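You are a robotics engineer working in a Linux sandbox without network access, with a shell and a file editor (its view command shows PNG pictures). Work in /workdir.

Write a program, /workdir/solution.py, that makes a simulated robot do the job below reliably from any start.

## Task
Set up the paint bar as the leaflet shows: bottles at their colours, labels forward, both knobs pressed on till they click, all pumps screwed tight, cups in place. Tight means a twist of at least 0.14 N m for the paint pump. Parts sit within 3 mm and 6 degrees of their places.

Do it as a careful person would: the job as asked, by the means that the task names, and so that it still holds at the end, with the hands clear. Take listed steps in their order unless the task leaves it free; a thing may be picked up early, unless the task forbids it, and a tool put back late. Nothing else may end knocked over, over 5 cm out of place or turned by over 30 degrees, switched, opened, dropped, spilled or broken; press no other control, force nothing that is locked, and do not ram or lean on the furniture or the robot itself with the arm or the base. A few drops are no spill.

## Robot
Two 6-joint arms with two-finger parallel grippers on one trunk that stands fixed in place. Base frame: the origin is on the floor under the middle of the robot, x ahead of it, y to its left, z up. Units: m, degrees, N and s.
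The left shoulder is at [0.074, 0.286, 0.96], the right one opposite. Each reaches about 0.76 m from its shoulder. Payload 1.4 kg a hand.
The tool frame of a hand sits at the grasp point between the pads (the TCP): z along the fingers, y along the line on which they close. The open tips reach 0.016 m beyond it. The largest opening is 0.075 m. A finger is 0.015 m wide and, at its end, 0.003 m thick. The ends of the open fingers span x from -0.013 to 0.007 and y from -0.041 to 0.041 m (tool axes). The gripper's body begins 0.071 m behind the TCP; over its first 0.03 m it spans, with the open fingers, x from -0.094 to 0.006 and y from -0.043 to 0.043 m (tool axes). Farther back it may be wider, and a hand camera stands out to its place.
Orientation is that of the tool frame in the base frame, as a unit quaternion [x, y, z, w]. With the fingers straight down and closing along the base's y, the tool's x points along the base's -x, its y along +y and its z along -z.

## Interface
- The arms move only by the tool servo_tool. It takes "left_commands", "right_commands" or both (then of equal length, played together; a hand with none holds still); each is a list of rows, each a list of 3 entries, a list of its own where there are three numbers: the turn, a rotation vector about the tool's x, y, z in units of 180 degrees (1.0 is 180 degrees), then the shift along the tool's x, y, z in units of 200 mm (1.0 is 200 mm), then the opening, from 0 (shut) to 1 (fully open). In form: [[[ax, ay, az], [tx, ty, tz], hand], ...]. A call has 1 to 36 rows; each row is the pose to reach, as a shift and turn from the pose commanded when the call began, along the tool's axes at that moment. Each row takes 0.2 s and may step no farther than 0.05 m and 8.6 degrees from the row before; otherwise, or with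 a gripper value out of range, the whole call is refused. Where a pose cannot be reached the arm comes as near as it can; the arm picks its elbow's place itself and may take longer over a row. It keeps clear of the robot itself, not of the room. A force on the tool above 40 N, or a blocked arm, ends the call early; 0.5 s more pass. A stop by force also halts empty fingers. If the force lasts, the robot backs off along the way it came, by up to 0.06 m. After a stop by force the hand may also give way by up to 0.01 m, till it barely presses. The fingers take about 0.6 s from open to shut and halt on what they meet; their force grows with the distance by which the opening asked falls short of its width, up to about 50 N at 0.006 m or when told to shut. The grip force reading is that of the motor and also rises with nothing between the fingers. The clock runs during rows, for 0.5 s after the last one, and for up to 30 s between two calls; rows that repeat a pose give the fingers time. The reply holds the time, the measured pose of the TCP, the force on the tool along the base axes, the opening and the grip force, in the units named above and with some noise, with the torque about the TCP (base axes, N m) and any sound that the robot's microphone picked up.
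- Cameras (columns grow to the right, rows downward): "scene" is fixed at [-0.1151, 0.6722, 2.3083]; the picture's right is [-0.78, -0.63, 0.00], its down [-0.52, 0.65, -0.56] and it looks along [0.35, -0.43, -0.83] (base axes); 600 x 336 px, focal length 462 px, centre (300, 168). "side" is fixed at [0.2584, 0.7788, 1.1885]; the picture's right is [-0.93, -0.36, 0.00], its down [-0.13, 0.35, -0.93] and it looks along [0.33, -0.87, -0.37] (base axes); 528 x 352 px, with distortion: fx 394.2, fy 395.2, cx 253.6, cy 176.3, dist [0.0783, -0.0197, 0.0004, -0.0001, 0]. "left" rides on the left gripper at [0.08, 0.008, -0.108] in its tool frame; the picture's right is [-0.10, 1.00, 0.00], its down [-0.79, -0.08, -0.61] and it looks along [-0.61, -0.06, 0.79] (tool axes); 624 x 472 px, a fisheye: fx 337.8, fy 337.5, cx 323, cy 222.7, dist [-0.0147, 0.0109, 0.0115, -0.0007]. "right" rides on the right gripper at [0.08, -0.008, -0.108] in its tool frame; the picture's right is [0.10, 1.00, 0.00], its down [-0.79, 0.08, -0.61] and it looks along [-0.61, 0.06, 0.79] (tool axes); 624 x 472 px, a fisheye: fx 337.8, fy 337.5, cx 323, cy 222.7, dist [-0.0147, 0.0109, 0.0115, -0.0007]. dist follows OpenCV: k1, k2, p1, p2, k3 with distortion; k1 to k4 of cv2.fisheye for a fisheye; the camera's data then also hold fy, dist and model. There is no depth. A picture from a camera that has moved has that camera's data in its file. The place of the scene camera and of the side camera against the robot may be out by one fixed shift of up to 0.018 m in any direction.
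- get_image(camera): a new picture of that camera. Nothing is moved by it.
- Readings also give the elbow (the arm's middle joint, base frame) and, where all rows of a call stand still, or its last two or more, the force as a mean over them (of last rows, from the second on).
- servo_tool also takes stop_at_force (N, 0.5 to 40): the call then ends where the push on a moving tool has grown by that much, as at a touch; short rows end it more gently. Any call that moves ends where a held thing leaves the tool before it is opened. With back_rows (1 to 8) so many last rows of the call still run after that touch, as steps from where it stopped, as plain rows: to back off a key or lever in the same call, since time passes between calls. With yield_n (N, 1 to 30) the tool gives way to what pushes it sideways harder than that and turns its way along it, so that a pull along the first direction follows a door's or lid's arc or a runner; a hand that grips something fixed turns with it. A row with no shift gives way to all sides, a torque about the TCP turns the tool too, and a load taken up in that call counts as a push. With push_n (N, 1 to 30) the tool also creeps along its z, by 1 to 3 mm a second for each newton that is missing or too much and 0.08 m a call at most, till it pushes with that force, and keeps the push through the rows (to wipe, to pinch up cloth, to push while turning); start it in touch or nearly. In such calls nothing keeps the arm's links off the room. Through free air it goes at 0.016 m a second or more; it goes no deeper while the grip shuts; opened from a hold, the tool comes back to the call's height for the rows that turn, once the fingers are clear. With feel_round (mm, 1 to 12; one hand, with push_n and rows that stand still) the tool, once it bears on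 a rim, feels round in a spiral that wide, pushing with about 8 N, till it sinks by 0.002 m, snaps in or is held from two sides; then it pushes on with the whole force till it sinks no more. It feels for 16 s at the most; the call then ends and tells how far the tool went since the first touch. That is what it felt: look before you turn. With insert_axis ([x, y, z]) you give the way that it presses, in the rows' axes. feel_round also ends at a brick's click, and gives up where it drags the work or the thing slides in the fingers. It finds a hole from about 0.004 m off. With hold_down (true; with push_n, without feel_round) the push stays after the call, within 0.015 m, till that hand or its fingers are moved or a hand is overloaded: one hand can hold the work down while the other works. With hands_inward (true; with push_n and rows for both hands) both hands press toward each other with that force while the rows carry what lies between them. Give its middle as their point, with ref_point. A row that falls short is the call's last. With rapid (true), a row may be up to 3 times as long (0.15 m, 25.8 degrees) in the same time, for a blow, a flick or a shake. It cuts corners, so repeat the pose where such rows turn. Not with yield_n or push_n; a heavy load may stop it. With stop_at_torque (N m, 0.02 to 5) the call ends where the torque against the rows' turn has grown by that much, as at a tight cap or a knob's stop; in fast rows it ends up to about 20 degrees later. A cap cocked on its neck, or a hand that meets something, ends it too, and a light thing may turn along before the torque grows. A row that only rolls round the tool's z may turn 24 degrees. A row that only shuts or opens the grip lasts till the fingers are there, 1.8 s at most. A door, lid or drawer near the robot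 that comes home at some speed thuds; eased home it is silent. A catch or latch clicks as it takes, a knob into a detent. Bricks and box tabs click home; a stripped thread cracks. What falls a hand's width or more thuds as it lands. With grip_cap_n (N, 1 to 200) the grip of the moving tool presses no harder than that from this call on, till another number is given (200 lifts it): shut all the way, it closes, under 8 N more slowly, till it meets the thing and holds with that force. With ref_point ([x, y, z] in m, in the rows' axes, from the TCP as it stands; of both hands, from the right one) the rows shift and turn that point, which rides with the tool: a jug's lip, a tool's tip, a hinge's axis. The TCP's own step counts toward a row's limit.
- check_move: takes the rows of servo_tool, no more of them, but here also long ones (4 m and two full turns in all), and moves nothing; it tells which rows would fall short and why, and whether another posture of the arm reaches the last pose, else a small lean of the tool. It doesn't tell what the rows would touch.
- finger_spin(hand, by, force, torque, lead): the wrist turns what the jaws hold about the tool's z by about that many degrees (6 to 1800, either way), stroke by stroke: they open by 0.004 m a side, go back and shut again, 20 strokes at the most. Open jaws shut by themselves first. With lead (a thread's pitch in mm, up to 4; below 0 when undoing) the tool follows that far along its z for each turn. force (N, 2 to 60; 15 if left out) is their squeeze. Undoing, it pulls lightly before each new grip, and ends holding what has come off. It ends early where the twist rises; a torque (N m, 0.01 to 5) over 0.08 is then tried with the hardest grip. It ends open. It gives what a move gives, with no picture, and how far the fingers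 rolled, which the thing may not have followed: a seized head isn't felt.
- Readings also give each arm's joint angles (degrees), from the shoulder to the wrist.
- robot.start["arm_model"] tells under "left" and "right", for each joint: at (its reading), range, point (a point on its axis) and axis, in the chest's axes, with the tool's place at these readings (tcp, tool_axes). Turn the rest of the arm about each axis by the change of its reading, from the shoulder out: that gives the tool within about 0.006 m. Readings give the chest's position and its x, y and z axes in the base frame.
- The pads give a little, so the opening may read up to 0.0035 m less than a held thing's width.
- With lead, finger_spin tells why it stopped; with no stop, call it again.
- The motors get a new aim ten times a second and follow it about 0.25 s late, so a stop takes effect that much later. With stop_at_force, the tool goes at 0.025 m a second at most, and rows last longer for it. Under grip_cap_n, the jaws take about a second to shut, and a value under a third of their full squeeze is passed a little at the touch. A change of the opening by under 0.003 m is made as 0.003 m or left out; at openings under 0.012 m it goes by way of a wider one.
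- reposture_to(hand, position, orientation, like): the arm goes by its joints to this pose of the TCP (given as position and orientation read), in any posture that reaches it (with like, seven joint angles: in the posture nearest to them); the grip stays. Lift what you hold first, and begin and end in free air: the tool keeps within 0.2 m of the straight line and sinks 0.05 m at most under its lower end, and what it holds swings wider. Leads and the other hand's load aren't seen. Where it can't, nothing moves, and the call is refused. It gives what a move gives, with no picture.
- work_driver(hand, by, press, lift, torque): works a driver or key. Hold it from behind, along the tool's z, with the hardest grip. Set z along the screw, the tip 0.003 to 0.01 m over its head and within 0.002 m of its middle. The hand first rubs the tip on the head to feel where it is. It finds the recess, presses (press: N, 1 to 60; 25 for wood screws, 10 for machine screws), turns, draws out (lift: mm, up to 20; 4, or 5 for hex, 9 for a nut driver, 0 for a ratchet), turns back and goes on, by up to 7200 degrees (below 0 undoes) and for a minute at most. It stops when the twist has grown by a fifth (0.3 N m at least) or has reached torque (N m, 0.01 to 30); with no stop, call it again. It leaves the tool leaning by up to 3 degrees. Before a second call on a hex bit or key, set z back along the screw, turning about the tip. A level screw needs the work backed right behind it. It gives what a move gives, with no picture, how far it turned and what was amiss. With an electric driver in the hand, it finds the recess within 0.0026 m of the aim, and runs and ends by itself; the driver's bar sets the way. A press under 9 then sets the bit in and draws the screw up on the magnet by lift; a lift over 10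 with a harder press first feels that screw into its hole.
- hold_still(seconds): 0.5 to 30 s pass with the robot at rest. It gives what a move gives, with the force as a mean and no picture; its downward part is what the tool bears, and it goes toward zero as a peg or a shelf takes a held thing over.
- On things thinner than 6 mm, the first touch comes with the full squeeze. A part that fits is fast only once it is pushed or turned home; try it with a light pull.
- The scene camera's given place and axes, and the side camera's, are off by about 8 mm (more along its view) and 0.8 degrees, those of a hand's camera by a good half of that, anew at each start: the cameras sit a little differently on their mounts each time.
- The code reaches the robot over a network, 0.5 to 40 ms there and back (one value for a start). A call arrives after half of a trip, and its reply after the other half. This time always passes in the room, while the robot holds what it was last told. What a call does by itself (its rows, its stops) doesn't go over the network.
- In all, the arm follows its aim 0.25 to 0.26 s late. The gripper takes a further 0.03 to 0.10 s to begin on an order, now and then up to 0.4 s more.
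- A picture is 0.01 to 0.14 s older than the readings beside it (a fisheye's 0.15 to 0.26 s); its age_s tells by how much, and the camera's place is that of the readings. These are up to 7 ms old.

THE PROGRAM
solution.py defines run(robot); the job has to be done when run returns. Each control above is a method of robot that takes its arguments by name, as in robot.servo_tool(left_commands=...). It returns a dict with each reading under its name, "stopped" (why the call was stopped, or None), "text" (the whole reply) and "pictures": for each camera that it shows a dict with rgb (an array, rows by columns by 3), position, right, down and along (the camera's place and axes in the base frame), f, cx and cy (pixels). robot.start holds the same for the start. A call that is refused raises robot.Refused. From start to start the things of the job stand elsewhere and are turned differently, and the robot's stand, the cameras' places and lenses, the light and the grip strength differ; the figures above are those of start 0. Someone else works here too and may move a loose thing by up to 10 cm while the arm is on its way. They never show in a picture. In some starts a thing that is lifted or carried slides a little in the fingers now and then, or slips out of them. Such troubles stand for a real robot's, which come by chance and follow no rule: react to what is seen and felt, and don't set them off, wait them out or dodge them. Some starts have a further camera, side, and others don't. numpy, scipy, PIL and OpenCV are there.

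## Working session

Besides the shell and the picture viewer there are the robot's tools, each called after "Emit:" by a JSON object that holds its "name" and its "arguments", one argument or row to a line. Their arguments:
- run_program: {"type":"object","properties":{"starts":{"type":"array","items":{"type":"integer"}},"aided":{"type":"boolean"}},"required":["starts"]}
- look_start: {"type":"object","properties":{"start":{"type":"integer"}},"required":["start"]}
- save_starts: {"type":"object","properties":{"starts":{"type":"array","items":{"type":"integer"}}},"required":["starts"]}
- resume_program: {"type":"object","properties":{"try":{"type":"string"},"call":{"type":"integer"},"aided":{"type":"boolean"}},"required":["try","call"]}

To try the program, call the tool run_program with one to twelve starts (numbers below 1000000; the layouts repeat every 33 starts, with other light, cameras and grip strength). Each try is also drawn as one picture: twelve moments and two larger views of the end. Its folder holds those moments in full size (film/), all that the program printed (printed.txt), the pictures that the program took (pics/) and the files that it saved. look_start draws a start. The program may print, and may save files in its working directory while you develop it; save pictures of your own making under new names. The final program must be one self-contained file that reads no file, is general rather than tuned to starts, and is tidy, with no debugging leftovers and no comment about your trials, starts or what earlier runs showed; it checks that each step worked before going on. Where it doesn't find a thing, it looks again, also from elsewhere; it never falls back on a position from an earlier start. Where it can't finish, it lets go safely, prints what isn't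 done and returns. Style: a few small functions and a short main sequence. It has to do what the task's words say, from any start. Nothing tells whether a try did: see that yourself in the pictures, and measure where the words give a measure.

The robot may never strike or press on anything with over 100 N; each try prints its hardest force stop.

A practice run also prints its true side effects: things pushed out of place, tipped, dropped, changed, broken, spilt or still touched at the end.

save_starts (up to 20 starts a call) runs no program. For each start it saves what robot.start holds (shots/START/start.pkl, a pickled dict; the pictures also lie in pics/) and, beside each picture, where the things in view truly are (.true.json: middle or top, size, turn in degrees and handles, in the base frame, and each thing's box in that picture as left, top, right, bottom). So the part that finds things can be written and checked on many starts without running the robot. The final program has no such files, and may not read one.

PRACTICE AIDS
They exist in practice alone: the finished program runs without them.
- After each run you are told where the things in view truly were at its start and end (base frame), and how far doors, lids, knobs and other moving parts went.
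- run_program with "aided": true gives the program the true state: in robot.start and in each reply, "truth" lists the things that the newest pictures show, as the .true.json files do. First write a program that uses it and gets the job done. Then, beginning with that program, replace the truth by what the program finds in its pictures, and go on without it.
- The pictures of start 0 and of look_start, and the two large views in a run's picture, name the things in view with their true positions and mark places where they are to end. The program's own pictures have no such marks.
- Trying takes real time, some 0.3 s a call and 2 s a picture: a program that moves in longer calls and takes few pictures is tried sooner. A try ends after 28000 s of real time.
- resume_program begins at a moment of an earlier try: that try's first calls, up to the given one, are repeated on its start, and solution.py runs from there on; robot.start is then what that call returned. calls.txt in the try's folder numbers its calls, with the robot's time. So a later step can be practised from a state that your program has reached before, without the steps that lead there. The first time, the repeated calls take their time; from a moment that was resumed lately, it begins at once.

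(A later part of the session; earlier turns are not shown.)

Emit:
{"name": "run_program", "arguments": {
  "starts": [140,141,142,143,144,145,146,147,148,149],
  "aided": false
}}

```text
start 140: the program ran to its end; ended at 2134 s after 1589 calls; force stops 0; side effects: none; picture: runs/033_start140/film.png
truly, at the start (base frame, m): paint bar base middle [0.495, -0.067, 0.816], turned -174.0 degrees; white paint bottle middle [0.615, 0.214, 0.814], turned -87.0 degrees; portion cup middle [0.454, 0.289, 0.762], turned 19.0 degrees; yellow paint bottle middle [0.525, 0.217, 0.814], turned -96.0 degrees; portion cup middle [0.459, 0.193, 0.762], turned -69.0 degrees; red paint bottle middle [0.72, 0.294, 0.808], turned -136.0 degrees; portion cup middle [0.383, 0.309, 0.762], turned -92.0 degrees; blue paint bottle middle [0.544, 0.289, 0.814], turned -101.0 degrees; portion cup middle [0.364, 0.224, 0.762], turned -41.0 degrees; neck plate middle [0.502, -0.305, 0.758], turned 1.0 degrees; cup rail middle [0.509, 0.099, 0.754], turned 179.0 degrees; paint pump middle [0.382, -0.49, 0.761], turned 160.0 degrees; paint pump middle [0.472, -0.468, 0.823], turned 1.0 degrees; paint pump middle [0.568, -0.512, 0.761], turned -105.0 degrees; paint pump middle [0.678, -0.413, 0.757], turned -5.0 degrees; post knob middle [0.384, -0.365, 0.755], turned 116.0 degrees
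truly, at the end (base frame, m): paint bar base middle [0.401, -0.088, 0.816], turned -89.0 degrees; white paint bottle middle [0.43, 0.012, 0.816], turned -91.0 degrees; portion cup middle [0.373, -0.12, 0.778], turned -64.0 degrees; yellow paint bottle middle [0.431, -0.054, 0.816], turned -91.0 degrees; portion cup middle [0.375, -0.187, 0.778], turned -98.0 degrees; red paint bottle middle [0.432, -0.12, 0.816], turned -91.0 degrees; portion cup middle [0.373, -0.054, 0.778], turned -169.0 degrees; blue paint bottle middle [0.433, -0.186, 0.816], turned -91.0 degrees; portion cup middle [0.371, 0.012, 0.778], turned -60.0 degrees; neck plate middle [0.432, -0.088, 0.861], turned 91.0 degrees; cup rail middle [0.373, -0.087, 0.766], turned 91.0 degrees; paint pump middle [0.433, -0.049, 0.842], turned 162.0 degrees; paint pump middle [0.435, 0.012, 0.842], turned 88.0 degrees; paint pump middle [0.428, -0.186, 0.842], turned -96.0 degrees; paint pump middle [0.427, -0.122, 0.842], turned -71.0 degrees; post knob middle [0.43, 0.056, 0.881], turned 171.0 degrees
Setback: there is no way to seat the pump
The paint bar is set up.

start 141: the program ran to its end; ended at 2578 s after 1953 calls; force stops 0; side effects: none; picture: runs/033_start141/film.png
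truly, at the start (base frame, m): paint bar base middle [0.556, 0.023, 0.816], turned -86.0 degrees; white paint bottle middle [0.712, 0.333, 0.808], turned -109.0 degrees; portion cup middle [0.46, 0.413, 0.762], turned -90.0 degrees; yellow paint bottle middle [0.544, 0.237, 0.814], turned 170.0 degrees; portion cup middle [0.46, 0.333, 0.762], turned -90.0 degrees; red paint bottle middle [0.712, 0.416, 0.808], turned 9.0 degrees; portion cup middle [0.368, 0.42, 0.762], turned 88.0 degrees; blue paint bottle middle [0.562, 0.408, 0.814], turned 93.0 degrees; portion cup middle [0.39, 0.333, 0.762], turned -90.0 degrees; neck plate middle [0.511, -0.198, 0.758], turned 0.0 degrees; cup rail middle [0.395, 0.156, 0.752], turned 79.0 degrees; paint pump middle [0.396, -0.317, 0.76], turned -77.0 degrees; paint pump middle [0.464, -0.395, 0.761], turned 101.0 degrees; paint pump middle [0.618, -0.395, 0.761], turned -124.0 degrees; paint pump middle [0.677, -0.32, 0.762], turned -106.0 degrees; post knob middle [0.405, -0.267, 0.761], turned -90.0 degrees
truly, at the end (base frame, m): paint bar base middle [0.401, 0.021, 0.816], turned -90.0 degrees; white paint bottle middle [0.432, 0.12, 0.816], turned -92.0 degrees; portion cup middle [0.373, -0.077, 0.778], turned -160.0 degrees; yellow paint bottle middle [0.432, 0.054, 0.816], turned -92.0 degrees; portion cup middle [0.374, -0.011, 0.778], turned -150.0 degrees; red paint bottle middle [0.432, -0.012, 0.816], turned -91.0 degrees; portion cup middle [0.374, 0.121, 0.778], turned -12.0 degrees; blue paint bottle middle [0.432, -0.078, 0.816], turned -92.0 degrees; portion cup middle [0.373, 0.054, 0.778], turned 176.0 degrees; neck plate middle [0.432, 0.02, 0.861], turned 90.0 degrees; cup rail middle [0.374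, 0.021, 0.766], turned 90.0 degrees; paint pump middle [0.428, 0.122, 0.842], turned -123.0 degrees; paint pump middle [0.429, 0.058, 0.842], turned -141.0 degrees; paint pump middle [0.428, -0.075, 0.842], turned -124.0 degrees; paint pump middle [0.436, -0.009, 0.842], turned 137.0 degrees; post knob middle [0.432, 0.164, 0.881], turned -5.0 degrees
Setback: the rail is not where it was
Setback: the left arm was stopped in row 18 (left hand): the held thing left the tool; the commanded pose is now the measured one
Setback: the pump has slid too far in the fingers
Setback: the pump has slid too far in the fingers
Setback: the cup is not to be seen over its seat
The paint bar is set up.

start 142: the program ran to its end; ended at 2080 s after 1443 calls; force stops 0; side effects: none; picture: runs/033_start142/film.png
truly, at the start (base frame, m): paint bar base middle [0.488, -0.031, 0.816], turned 46.0 degrees; white paint bottle middle [0.727, 0.318, 0.808], turned -175.0 degrees; portion cup middle [0.46, 0.363, 0.762], turned -90.0 degrees; yellow paint bottle middle [0.535, 0.275, 0.814], turned -94.0 degrees; portion cup middle [0.471, 0.276, 0.762], turned 88.0 degrees; red paint bottle middle [0.626, 0.354, 0.814], turned 60.0 degrees; portion cup middle [0.376, 0.384, 0.762], turned 60.0 degrees; blue paint bottle middle [0.535, 0.363, 0.814], turned -96.0 degrees; portion cup middle [0.399, 0.27, 0.762], turned -79.0 degrees; neck plate middle [0.511, -0.248, 0.758], turned 0.0 degrees; cup rail middle [0.51, 0.187, 0.754], turned 0.0 degrees; paint pump middle [0.407, -0.41, 0.823], turned 0.0 degrees; paint pump middle [0.493, -0.431, 0.761], turned 126.0 degrees; paint pump middle [0.522, -0.335, 0.76], turned 86.0 degrees; paint pump middle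 [0.657, -0.361, 0.77], turned -28.0 degrees; post knob middle [0.359, -0.325, 0.755], turned 16.0 degrees
truly, at the end (base frame, m): paint bar base middle [0.405, -0.032, 0.816], turned -91.0 degrees; white paint bottle middle [0.438, 0.066, 0.816], turned -92.0 degrees; portion cup middle [0.379, -0.066, 0.778], turned -84.0 degrees; yellow paint bottle middle [0.437, 0.0, 0.816], turned -93.0 degrees; portion cup middle [0.377, -0.132, 0.778], turned 19.0 degrees; red paint bottle middle [0.436, -0.066, 0.816], turned -93.0 degrees; portion cup middle [0.378, 0.0, 0.778], turned -5.0 degrees; blue paint bottle middle [0.435, -0.132, 0.816], turned -92.0 degrees; portion cup middle [0.379, 0.067, 0.778], turned -107.0 degrees; neck plate middle [0.437, -0.033, 0.861], turned 89.0 degrees; cup rail middle [0.378, -0.032, 0.766], turned -91.0 degrees; paint pump middle [0.443, 0.067, 0.842], turned 102.0 degrees; paint pump middle [0.438, -0.061, 0.842], turned 151.0 degrees; paint pump middle [0.435, 0.005, 0.842], turned -166.0 degrees; paint pump middle [0.434, -0.126, 0.842], turned -174.0 degrees; post knob middle [0.438, 0.11, 0.881], turned -95.0 degrees
The paint bar is set up.

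start 143: the program ran to its end; ended at 1863 s after 1331 calls; force stops 0; side effects: none; picture: runs/033_start143/film.png
truly, at the start (base frame, m): paint bar base middle [0.48, 0.024, 0.816], turned -92.0 degrees; white paint bottle middle [0.582, 0.366, 0.814], turned -102.0 degrees; portion cup middle [0.4, 0.404, 0.762], turned -130.0 degrees; yellow paint bottle middle [0.485, 0.325, 0.814], turned -94.0 degrees; portion cup middle [0.41, 0.333, 0.762], turned -90.0 degrees; red paint bottle middle [0.657, 0.421, 0.808], turned -103.0 degrees; portion cup middle [0.34, 0.413, 0.762], turned -90.0 degrees; blue paint bottle middle [0.485, 0.413, 0.814], turned -96.0 degrees; portion cup middle [0.34, 0.333, 0.762], turned -90.0 degrees; neck plate middle [0.47, -0.201, 0.758], turned -4.0 degrees; cup rail middle [0.46, 0.237, 0.754], turned 0.0 degrees; paint pump middle [0.34, -0.392, 0.761], turned 105.0 degrees; paint pump middle [0.422, -0.332, 0.761], turned -105.0 degrees; paint pump middle [0.5, -0.365, 0.823], turned -4.0 degrees; paint pump middle [0.572, -0.37, 0.823], turned -4.0 degrees; post knob middle [0.318, -0.236, 0.755], turned 81.0 degrees
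truly, at the end (base frame, m): paint bar base middle [0.41, 0.017, 0.816], turned -90.0 degrees; white paint bottle middle [0.441, 0.116, 0.816], turned -92.0 degrees; portion cup middle [0.383, -0.082, 0.778], turned 154.0 degrees; yellow paint bottle middle [0.441, 0.05, 0.816], turned -92.0 degrees; portion cup middle [0.383, -0.017, 0.778], turned -154.0 degrees; red paint bottle middle [0.441, -0.016, 0.816], turned -92.0 degrees; portion cup middle [0.383, 0.048, 0.778], turned 171.0 degrees; blue paint bottle middle [0.44, -0.082, 0.816], turned -92.0 degrees; portion cup middle [0.383, 0.115, 0.778], turned -175.0 degrees; neck plate middle [0.44, 0.016, 0.861], turned 90.0 degrees; cup rail middle [0.383, 0.016, 0.766], turned 90.0 degrees; paint pump middle [0.436, -0.08, 0.842], turned -112.0 degrees; paint pump middle [0.437, -0.013, 0.842], turned -132.0 degrees; paint pump middle [0.446, 0.116, 0.842], turned 88.0 degrees; paint pump middle [0.446, 0.049, 0.842], turned 85.0 degrees; post knob middle [0.441, 0.16, 0.881], turned 168.0 degrees
The paint bar is set up.

start 144: the program ran to its end; ended at 2374 s after 1714 calls; force stops 0; side effects: none; picture: runs/033_start144/film.png
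truly, at the start (base frame, m): paint bar base middle [0.542, -0.033, 0.816], turned -94.0 degrees; white paint bottle middle [0.584, 0.256, 0.814], turned 71.0 degrees; portion cup middle [0.432, 0.358, 0.762], turned -89.0 degrees; yellow paint bottle middle [0.509, 0.272, 0.814], turned -93.0 degrees; portion cup middle [0.434, 0.278, 0.762], turned -89.0 degrees; red paint bottle middle [0.701, 0.309, 0.808], turned -12.0 degrees; portion cup middle [0.362, 0.357, 0.762], turned -89.0 degrees; blue paint bottle middle [0.507, 0.36, 0.814], turned -95.0 degrees; portion cup middle [0.364, 0.277, 0.762], turned -89.0 degrees; neck plate middle [0.511, -0.248, 0.758], turned 0.0 degrees; cup rail middle [0.486, 0.184, 0.754], turned 1.0 degrees; paint pump middle [0.409, -0.454, 0.761], turned 120.0 degrees; paint pump middle [0.542, -0.366, 0.761], turned -74.0 degrees; paint pump middle [0.596, -0.451, 0.761], turned -172.0 degrees; paint pump middle [0.706, -0.346, 0.755], turned -176.0 degrees; post knob middle [0.405, -0.317, 0.761], turned -90.0 degrees
truly, at the end (base frame, m): paint bar base middle [0.397, -0.031, 0.816], turned -90.0 degrees; white paint bottle middle [0.428, 0.068, 0.816], turned -92.0 degrees; portion cup middle [0.37, -0.129, 0.778], turned -74.0 degrees; yellow paint bottle middle [0.428, 0.002, 0.816], turned -92.0 degrees; portion cup middle [0.37, -0.063, 0.778], turned -145.0 degrees; red paint bottle middle [0.428, -0.064, 0.816], turned -92.0 degrees; portion cup middle [0.37, 0.002, 0.778], turned -144.0 degrees; blue paint bottle middle [0.428, -0.13, 0.816], turned -92.0 degrees; portion cup middle [0.372, 0.069, 0.778], turned -141.0 degrees; neck plate middle [0.429, -0.031, 0.861], turned 90.0 degrees; cup rail middle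 [0.37, -0.03, 0.766], turned 90.0 degrees; paint pump middle [0.429, 0.007, 0.842], turned 173.0 degrees; paint pump middle [0.43, 0.073, 0.842], turned 163.0 degrees; paint pump middle [0.429, -0.059, 0.842], turned 171.0 degrees; paint pump middle [0.424, -0.133, 0.842], turned -56.0 degrees; post knob middle [0.429, 0.112, 0.881], turned 26.0 degrees
Setback: the knob does not sit in its seat
Setback: the cup is not where it was
The paint bar is set up.

start 145: the program ran to its end; ended at 2375 s after 1628 calls; force stops 0; side effects: none; picture: runs/033_start145/film.png
truly, at the start (base frame, m): paint bar base middle [0.491, 0.194, 0.816], turned 155.0 degrees; white paint bottle middle [0.625, 0.475, 0.814], turned -85.0 degrees; portion cup middle [0.458, 0.589, 0.762], turned 152.0 degrees; yellow paint bottle middle [0.524, 0.468, 0.814], turned -179.0 degrees; portion cup middle [0.46, 0.483, 0.762], turned -90.0 degrees; red paint bottle middle [0.717, 0.513, 0.808], turned -136.0 degrees; portion cup middle [0.39, 0.563, 0.762], turned -90.0 degrees; blue paint bottle middle [0.535, 0.563, 0.814], turned -96.0 degrees; portion cup middle [0.372, 0.465, 0.762], turned 33.0 degrees; neck plate middle [0.511, -0.048, 0.758], turned 0.0 degrees; cup rail middle [0.51, 0.387, 0.754], turned 0.0 degrees; paint pump middle [0.418, -0.235, 0.761], turned -168.0 degrees; paint pump middle [0.479, -0.21, 0.823], turned 0.0 degrees; paint pump middle [0.533, -0.254, 0.761], turned 123.0 degrees; paint pump middle [0.662, -0.176, 0.761], turned -78.0 degrees; post knob middle [0.397, -0.147, 0.755], turned -88.0 degrees
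truly, at the end (base frame, m): paint bar base middle [0.406, 0.169, 0.816], turned -91.0 degrees; white paint bottle middle [0.438, 0.267, 0.816], turned -92.0 degrees; portion cup middle [0.381, 0.269, 0.778], turned 114.0 degrees; yellow paint bottle middle [0.437, 0.201, 0.816], turned -92.0 degrees; portion cup middle [0.378, 0.137, 0.778], turned -115.0 degrees; red paint bottle middle [0.436, 0.135, 0.816], turned -92.0 degrees; portion cup middle [0.377, 0.071, 0.778], turned -100.0 degrees; blue paint bottle middle [0.435, 0.069, 0.816], turned -92.0 degrees; portion cup middle [0.378, 0.202, 0.778], turned -67.0 degrees; neck plate middle [0.436, 0.167, 0.861], turned -91.0 degrees; cup rail middle [0.378, 0.17, 0.766], turned -91.0 degrees; paint pump middle [0.437, 0.206, 0.842], turned -178.0 degrees; paint pump middle [0.443, 0.268, 0.842], turned 96.0 degrees; paint pump middle [0.436, 0.14, 0.842], turned -176.0 degrees; paint pump middle [0.439, 0.073, 0.842], turned 133.0 degrees; post knob middle [0.438, 0.311, 0.881], turned -138.0 degrees
Setback: the left arm cannot reach
Setback: the right arm was stopped in row 3 (right hand): the held thing left the tool; the commanded pose is now the measured one
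Setback: the fingers missed the cup
The paint bar is set up.

start 146: the program ran to its end; ended at 2302 s after 1561 calls; force stops 0; side effects: none; picture: runs/033_start146/film.png
truly, at the start (base frame, m): paint bar base middle [0.455, -0.044, 0.816], turned 40.0 degrees; white paint bottle middle [0.561, 0.268, 0.814], turned -86.0 degrees; portion cup middle [0.398, 0.36, 0.762], turned -91.0 degrees; yellow paint bottle middle [0.471, 0.27, 0.814], turned -95.0 degrees; portion cup middle [0.396, 0.28, 0.762], turned -91.0 degrees; red paint bottle middle [0.667, 0.358, 0.808], turned -96.0 degrees; portion cup middle [0.327, 0.388, 0.762], turned 73.0 degrees; blue paint bottle middle [0.473, 0.358, 0.814], turned -97.0 degrees; portion cup middle [0.313, 0.253, 0.762], turned 37.0 degrees; neck plate middle [0.472, -0.253, 0.758], turned -1.0 degrees; cup rail middle [0.444, 0.183, 0.754], turned -1.0 degrees; paint pump middle [0.329, -0.369, 0.758], turned -161.0 degrees; paint pump middle [0.385, -0.488, 0.749], turned -94.0 degrees; paint pump middle [0.512, -0.436, 0.761], turned -86.0 degrees; paint pump middle [0.617, -0.379, 0.767], turned 42.0 degrees; post knob middle [0.371, -0.306, 0.755], turned -125.0 degrees
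truly, at the end (base frame, m): paint bar base middle [0.398, -0.036, 0.816], turned -91.0 degrees; white paint bottle middle [0.431, 0.062, 0.816], turned -93.0 degrees; portion cup middle [0.369, -0.133, 0.778], turned -61.0 degrees; yellow paint bottle middle [0.43, -0.004, 0.816], turned -92.0 degrees; portion cup middle [0.37, -0.069, 0.778], turned -123.0 degrees; red paint bottle middle [0.429, -0.07, 0.816], turned -93.0 degrees; portion cup middle [0.371, -0.001, 0.778], turned -42.0 degrees; blue paint bottle middle [0.428, -0.136, 0.816], turned -92.0 degrees; portion cup middle [0.371, 0.064, 0.778], turned -16.0 degrees; neck plate middle [0.428, -0.037, 0.861], turned 89.0 degrees; cup rail middle [0.371, -0.035, 0.766], turned 89.0 degrees; paint pump middle [0.43, 0.068, 0.842], turned -177.0 degrees; paint pump middle [0.434, 0.0, 0.842], turned 131.0 degrees; paint pump middle [0.431, -0.065, 0.842], turned 156.0 degrees; paint pump middle [0.429, -0.13, 0.842], turned 169.0 degrees; post knob middle [0.427, -0.18, 0.881], turned -171.0 degrees
Setback: the left arm has met something
The paint bar is set up.

start 147: the program ran to its end; ended at 2002 s after 1470 calls; force stops 0; side effects: none; picture: runs/033_start147/film.png
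truly, at the start (base frame, m): paint bar base middle [0.51, -0.08, 0.816], turned -90.0 degrees; white paint bottle middle [0.575, 0.225, 0.814], turned -85.0 degrees; portion cup middle [0.41, 0.313, 0.762], turned -90.0 degrees; yellow paint bottle middle [0.473, 0.205, 0.814], turned 67.0 degrees; portion cup middle [0.41, 0.233, 0.762], turned -90.0 degrees; red paint bottle middle [0.575, 0.313, 0.814], turned -87.0 degrees; portion cup middle [0.34, 0.313, 0.762], turned -90.0 degrees; blue paint bottle middle [0.485, 0.313, 0.814], turned -96.0 degrees; portion cup middle [0.344, 0.2, 0.762], turned -175.0 degrees; neck plate middle [0.443, -0.296, 0.758], turned 2.0 degrees; cup rail middle [0.46, 0.137, 0.754], turned 0.0 degrees; paint pump middle [0.313, -0.406, 0.761], turned 52.0 degrees; paint pump middle [0.417, -0.459, 0.823], turned 2.0 degrees; paint pump middle [0.501, -0.467, 0.761], turned 68.0 degrees; paint pump middle [0.636, -0.418, 0.758], turned 11.0 degrees; post knob middle [0.39, -0.376, 0.755], turned 136.0 degrees
truly, at the end (base frame, m): paint bar base middle [0.4, -0.08, 0.816], turned -89.0 degrees; white paint bottle middle [0.43, 0.019, 0.816], turned -91.0 degrees; portion cup middle [0.372, -0.115, 0.778], turned -175.0 degrees; yellow paint bottle middle [0.43, -0.047, 0.816], turned -91.0 degrees; portion cup middle [0.374, -0.18, 0.778], turned -130.0 degrees; red paint bottle middle [0.431, -0.113, 0.816], turned -91.0 degrees; portion cup middle [0.373, -0.049, 0.781], turned -149.0 degrees; blue paint bottle middle [0.432, -0.179, 0.816], turned -91.0 degrees; portion cup middle [0.371, 0.018, 0.778], turned 113.0 degrees; neck plate middle [0.431, -0.08, 0.861], turned 91.0 degrees; cup rail middle [0.372, -0.081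, 0.766], turned 91.0 degrees; paint pump middle [0.432, -0.042, 0.842], turned 156.0 degrees; paint pump middle [0.435, 0.019, 0.842], turned 87.0 degrees; paint pump middle [0.427, -0.11, 0.842], turned -127.0 degrees; paint pump middle [0.427, -0.18, 0.842], turned -80.0 degrees; post knob middle [0.433, -0.223, 0.881], turned -65.0 degrees
Setback: the cup does not sit in its seat
The paint bar is set up.

start 148: the program ran to its end; ended at 2892 s after 2013 calls; force stops 0; side effects: none; picture: runs/033_start148/film.png
truly, at the start (base frame, m): paint bar base middle [0.436, -0.119, 0.816], turned 170.0 degrees; white paint bottle middle [0.582, 0.192, 0.814], turned -84.0 degrees; portion cup middle [0.416, 0.278, 0.762], turned -89.0 degrees; yellow paint bottle middle [0.492, 0.191, 0.814], turned -93.0 degrees; portion cup middle [0.408, 0.171, 0.762], turned 39.0 degrees; red paint bottle middle [0.581, 0.28, 0.814], turned -86.0 degrees; portion cup middle [0.34, 0.292, 0.762], turned 24.0 degrees; blue paint bottle middle [0.491, 0.279, 0.814], turned -95.0 degrees; portion cup middle [0.303, 0.195, 0.76], turned 141.0 degrees; neck plate middle [0.468, -0.306, 0.758], turned -7.0 degrees; cup rail middle [0.469, 0.102, 0.754], turned 1.0 degrees; paint pump middle [0.345, -0.455, 0.823], turned -7.0 degrees; paint pump middle [0.409, -0.488, 0.758], turned -50.0 degrees; paint pump middle [0.495, -0.433, 0.761], turned -32.0 degrees; paint pump middle [0.641, -0.428, 0.758], turned 15.0 degrees; post knob middle [0.328, -0.368, 0.755], turned 98.0 degrees
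truly, at the end (base frame, m): paint bar base middle [0.421, -0.099, 0.818], turned -90.0 degrees; white paint bottle middle [0.453, 0.0, 0.817], turned -91.0 degrees; portion cup middle [0.393, -0.131, 0.781], turned -158.0 degrees; yellow paint bottle middle [0.452, -0.066, 0.817], turned -91.0 degrees; portion cup middle [0.392, -0.199, 0.781], turned -10.0 degrees; red paint bottle middle [0.452, -0.132, 0.817], turned -92.0 degrees; portion cup middle [0.393, -0.066, 0.781], turned -29.0 degrees; blue paint bottle middle [0.451, -0.198, 0.817], turned -92.0 degrees; portion cup middle [0.394, -0.001, 0.781], turned 37.0 degrees; neck plate middle [0.453, -0.099, 0.862], turned 90.0 degrees; cup rail middle [0.393, -0.099, 0.769], turned 90.0 degrees; paint pump middle [0.459, 0.0, 0.843], turned 89.0 degrees; paint pump middle [0.457, -0.062, 0.843], turned 130.0 degrees; paint pump middle [0.449, -0.128, 0.843], turned -136.0 degrees; paint pump middle [0.447, -0.196, 0.844], turned -113.0 degrees; post knob middle [0.455, 0.044, 0.882], turned -145.0 degrees
Setback: the knob does not sit in its seat
Setback: the cup is not where it was
Setback: the fingers missed the cup
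Setback: the cup is not where it was
Setback: the cup is not to be seen over its seat
Setback: the right arm has met something
The paint bar is set up.

start 149: the program ran to its end; ended at 2081 s after 1406 calls; force stops 0; side effects: none; picture: runs/033_start149/film.png
truly, at the start (base frame, m): paint bar base middle [0.528, -0.029, 0.816], turned -97.0 degrees; white paint bottle middle [0.625, 0.275, 0.814], turned -85.0 degrees; portion cup middle [0.46, 0.363, 0.762], turned -90.0 degrees; yellow paint bottle middle [0.535, 0.275, 0.814], turned -94.0 degrees; portion cup middle [0.46, 0.283, 0.762], turned -90.0 degrees; red paint bottle middle [0.713, 0.315, 0.808], turned -65.0 degrees; portion cup middle [0.396, 0.34, 0.762], turned -151.0 degrees; blue paint bottle middle [0.526, 0.388, 0.814], turned 12.0 degrees; portion cup middle [0.39, 0.283, 0.762], turned -90.0 degrees; neck plate middle [0.511, -0.248, 0.758], turned 0.0 degrees; cup rail middle [0.51, 0.187, 0.754], turned 0.0 degrees; paint pump middle [0.379, -0.385, 0.758], turned -151.0 degrees; paint pump middle [0.479, -0.41, 0.823], turned 0.0 degrees; paint pump middle [0.551, -0.41, 0.823], turned 0.0 degrees; paint pump middle [0.678, -0.428, 0.759], turned 83.0 degrees; post knob middle [0.405, -0.317, 0.761], turned -90.0 degrees
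truly, at the end (base frame, m): paint bar base middle [0.403, -0.03, 0.816], turned -90.0 degrees; white paint bottle middle [0.435, 0.069, 0.816], turned -92.0 degrees; portion cup middle [0.376, -0.128, 0.778], turned -175.0 degrees; yellow paint bottle middle [0.435, 0.003, 0.816], turned -92.0 degrees; portion cup middle [0.375, -0.062, 0.778], turned -134.0 degrees; red paint bottle middle [0.434, -0.063, 0.816], turned -92.0 degrees; portion cup middle [0.376, 0.004, 0.778], turned 150.0 degrees; blue paint bottle middle [0.434, -0.129, 0.816], turned -92.0 degrees; portion cup middle [0.376, 0.07, 0.778], turned -144.0 degrees; neck plate middle [0.435, -0.031, 0.861], turned 90.0 degrees; cup rail middle [0.376, -0.029, 0.766], turned -90.0 degrees; paint pump middle [0.433, -0.058, 0.842], turned -162.0 degrees; paint pump middle [0.44, 0.068, 0.842], turned 79.0 degrees; paint pump middle [0.44, 0.002, 0.842], turned 82.0 degrees; paint pump middle [0.436, -0.124, 0.842], turned 157.0 degrees; post knob middle [0.435, 0.113, 0.881], turned 11.0 degrees
The paint bar is set up.
```

```bash
cd /workdir; ls runs | tail -12; cat runs/033_start147/printed.txt; ls runs/033_start147; ls runs/033_start147/film; ls runs/033_start147/pics | tail -20; tail -30 runs/033_start147/calls.txt
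```

```text
032_start138
032_start139
033_start140
033_start141
033_start142
033_start143
033_start144
033_start145
033_start146
033_start147
033_start148
033_start149
Setback: the cup does not sit in its seat
The paint bar is set up.
calls.txt
film
film.png
pics
printed.txt
solution.py
00_0s.png
01_46s.png
02_114s.png
03_190s.png
04_296s.png
05_460s.png
06_716s.png
07_885s.png
08_1090s.png
09_1351s.png
10_1665s.png
11_2002s.png
960_right.json
960_right.png
965_right.json
965_right.png
967_left.json
967_left.png
973_right.json
973_right.png
975_left.json
975_left.png
980_right.json
980_right.png
982_left.json
982_left.png
986_left.json
986_left.png
992_right.json
992_right.png
995_right.json
995_right.png
1441 1966.3 s get_image
1442 1970.9 s servo_tool
1443 1972.6 s servo_tool
1444 1973.3 s servo_tool
1445 1973.3 s get_image
1446 1977.4 s servo_tool
1447 1978.4 s servo_tool
1448 1979.1 s servo_tool
1449 1979.1 s get_image
1450 1980.2 s servo_tool
1451 1980.2 s get_image
1452 1981.3 s servo_tool
1453 1982.0 s servo_tool
1454 1982.0 s get_image
1455 1983.1 s servo_tool
1456 1983.1 s get_image
1457 1984.2 s servo_tool
1458 1985.7 s servo_tool
1459 1986.6 s servo_tool
1460 1987.4 s servo_tool
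1461 1987.4 s get_image
1462 1988.4 s servo_tool
1463 1988.4 s get_image
1464 1989.4 s servo_tool
1465 1991.0 s servo_tool
1466 1991.7 s servo_tool
1467 1991.7 s get_image
1468 1995.4 s servo_tool
1469 1997.2 s servo_tool
1470 2001.8 s servo_tool
```

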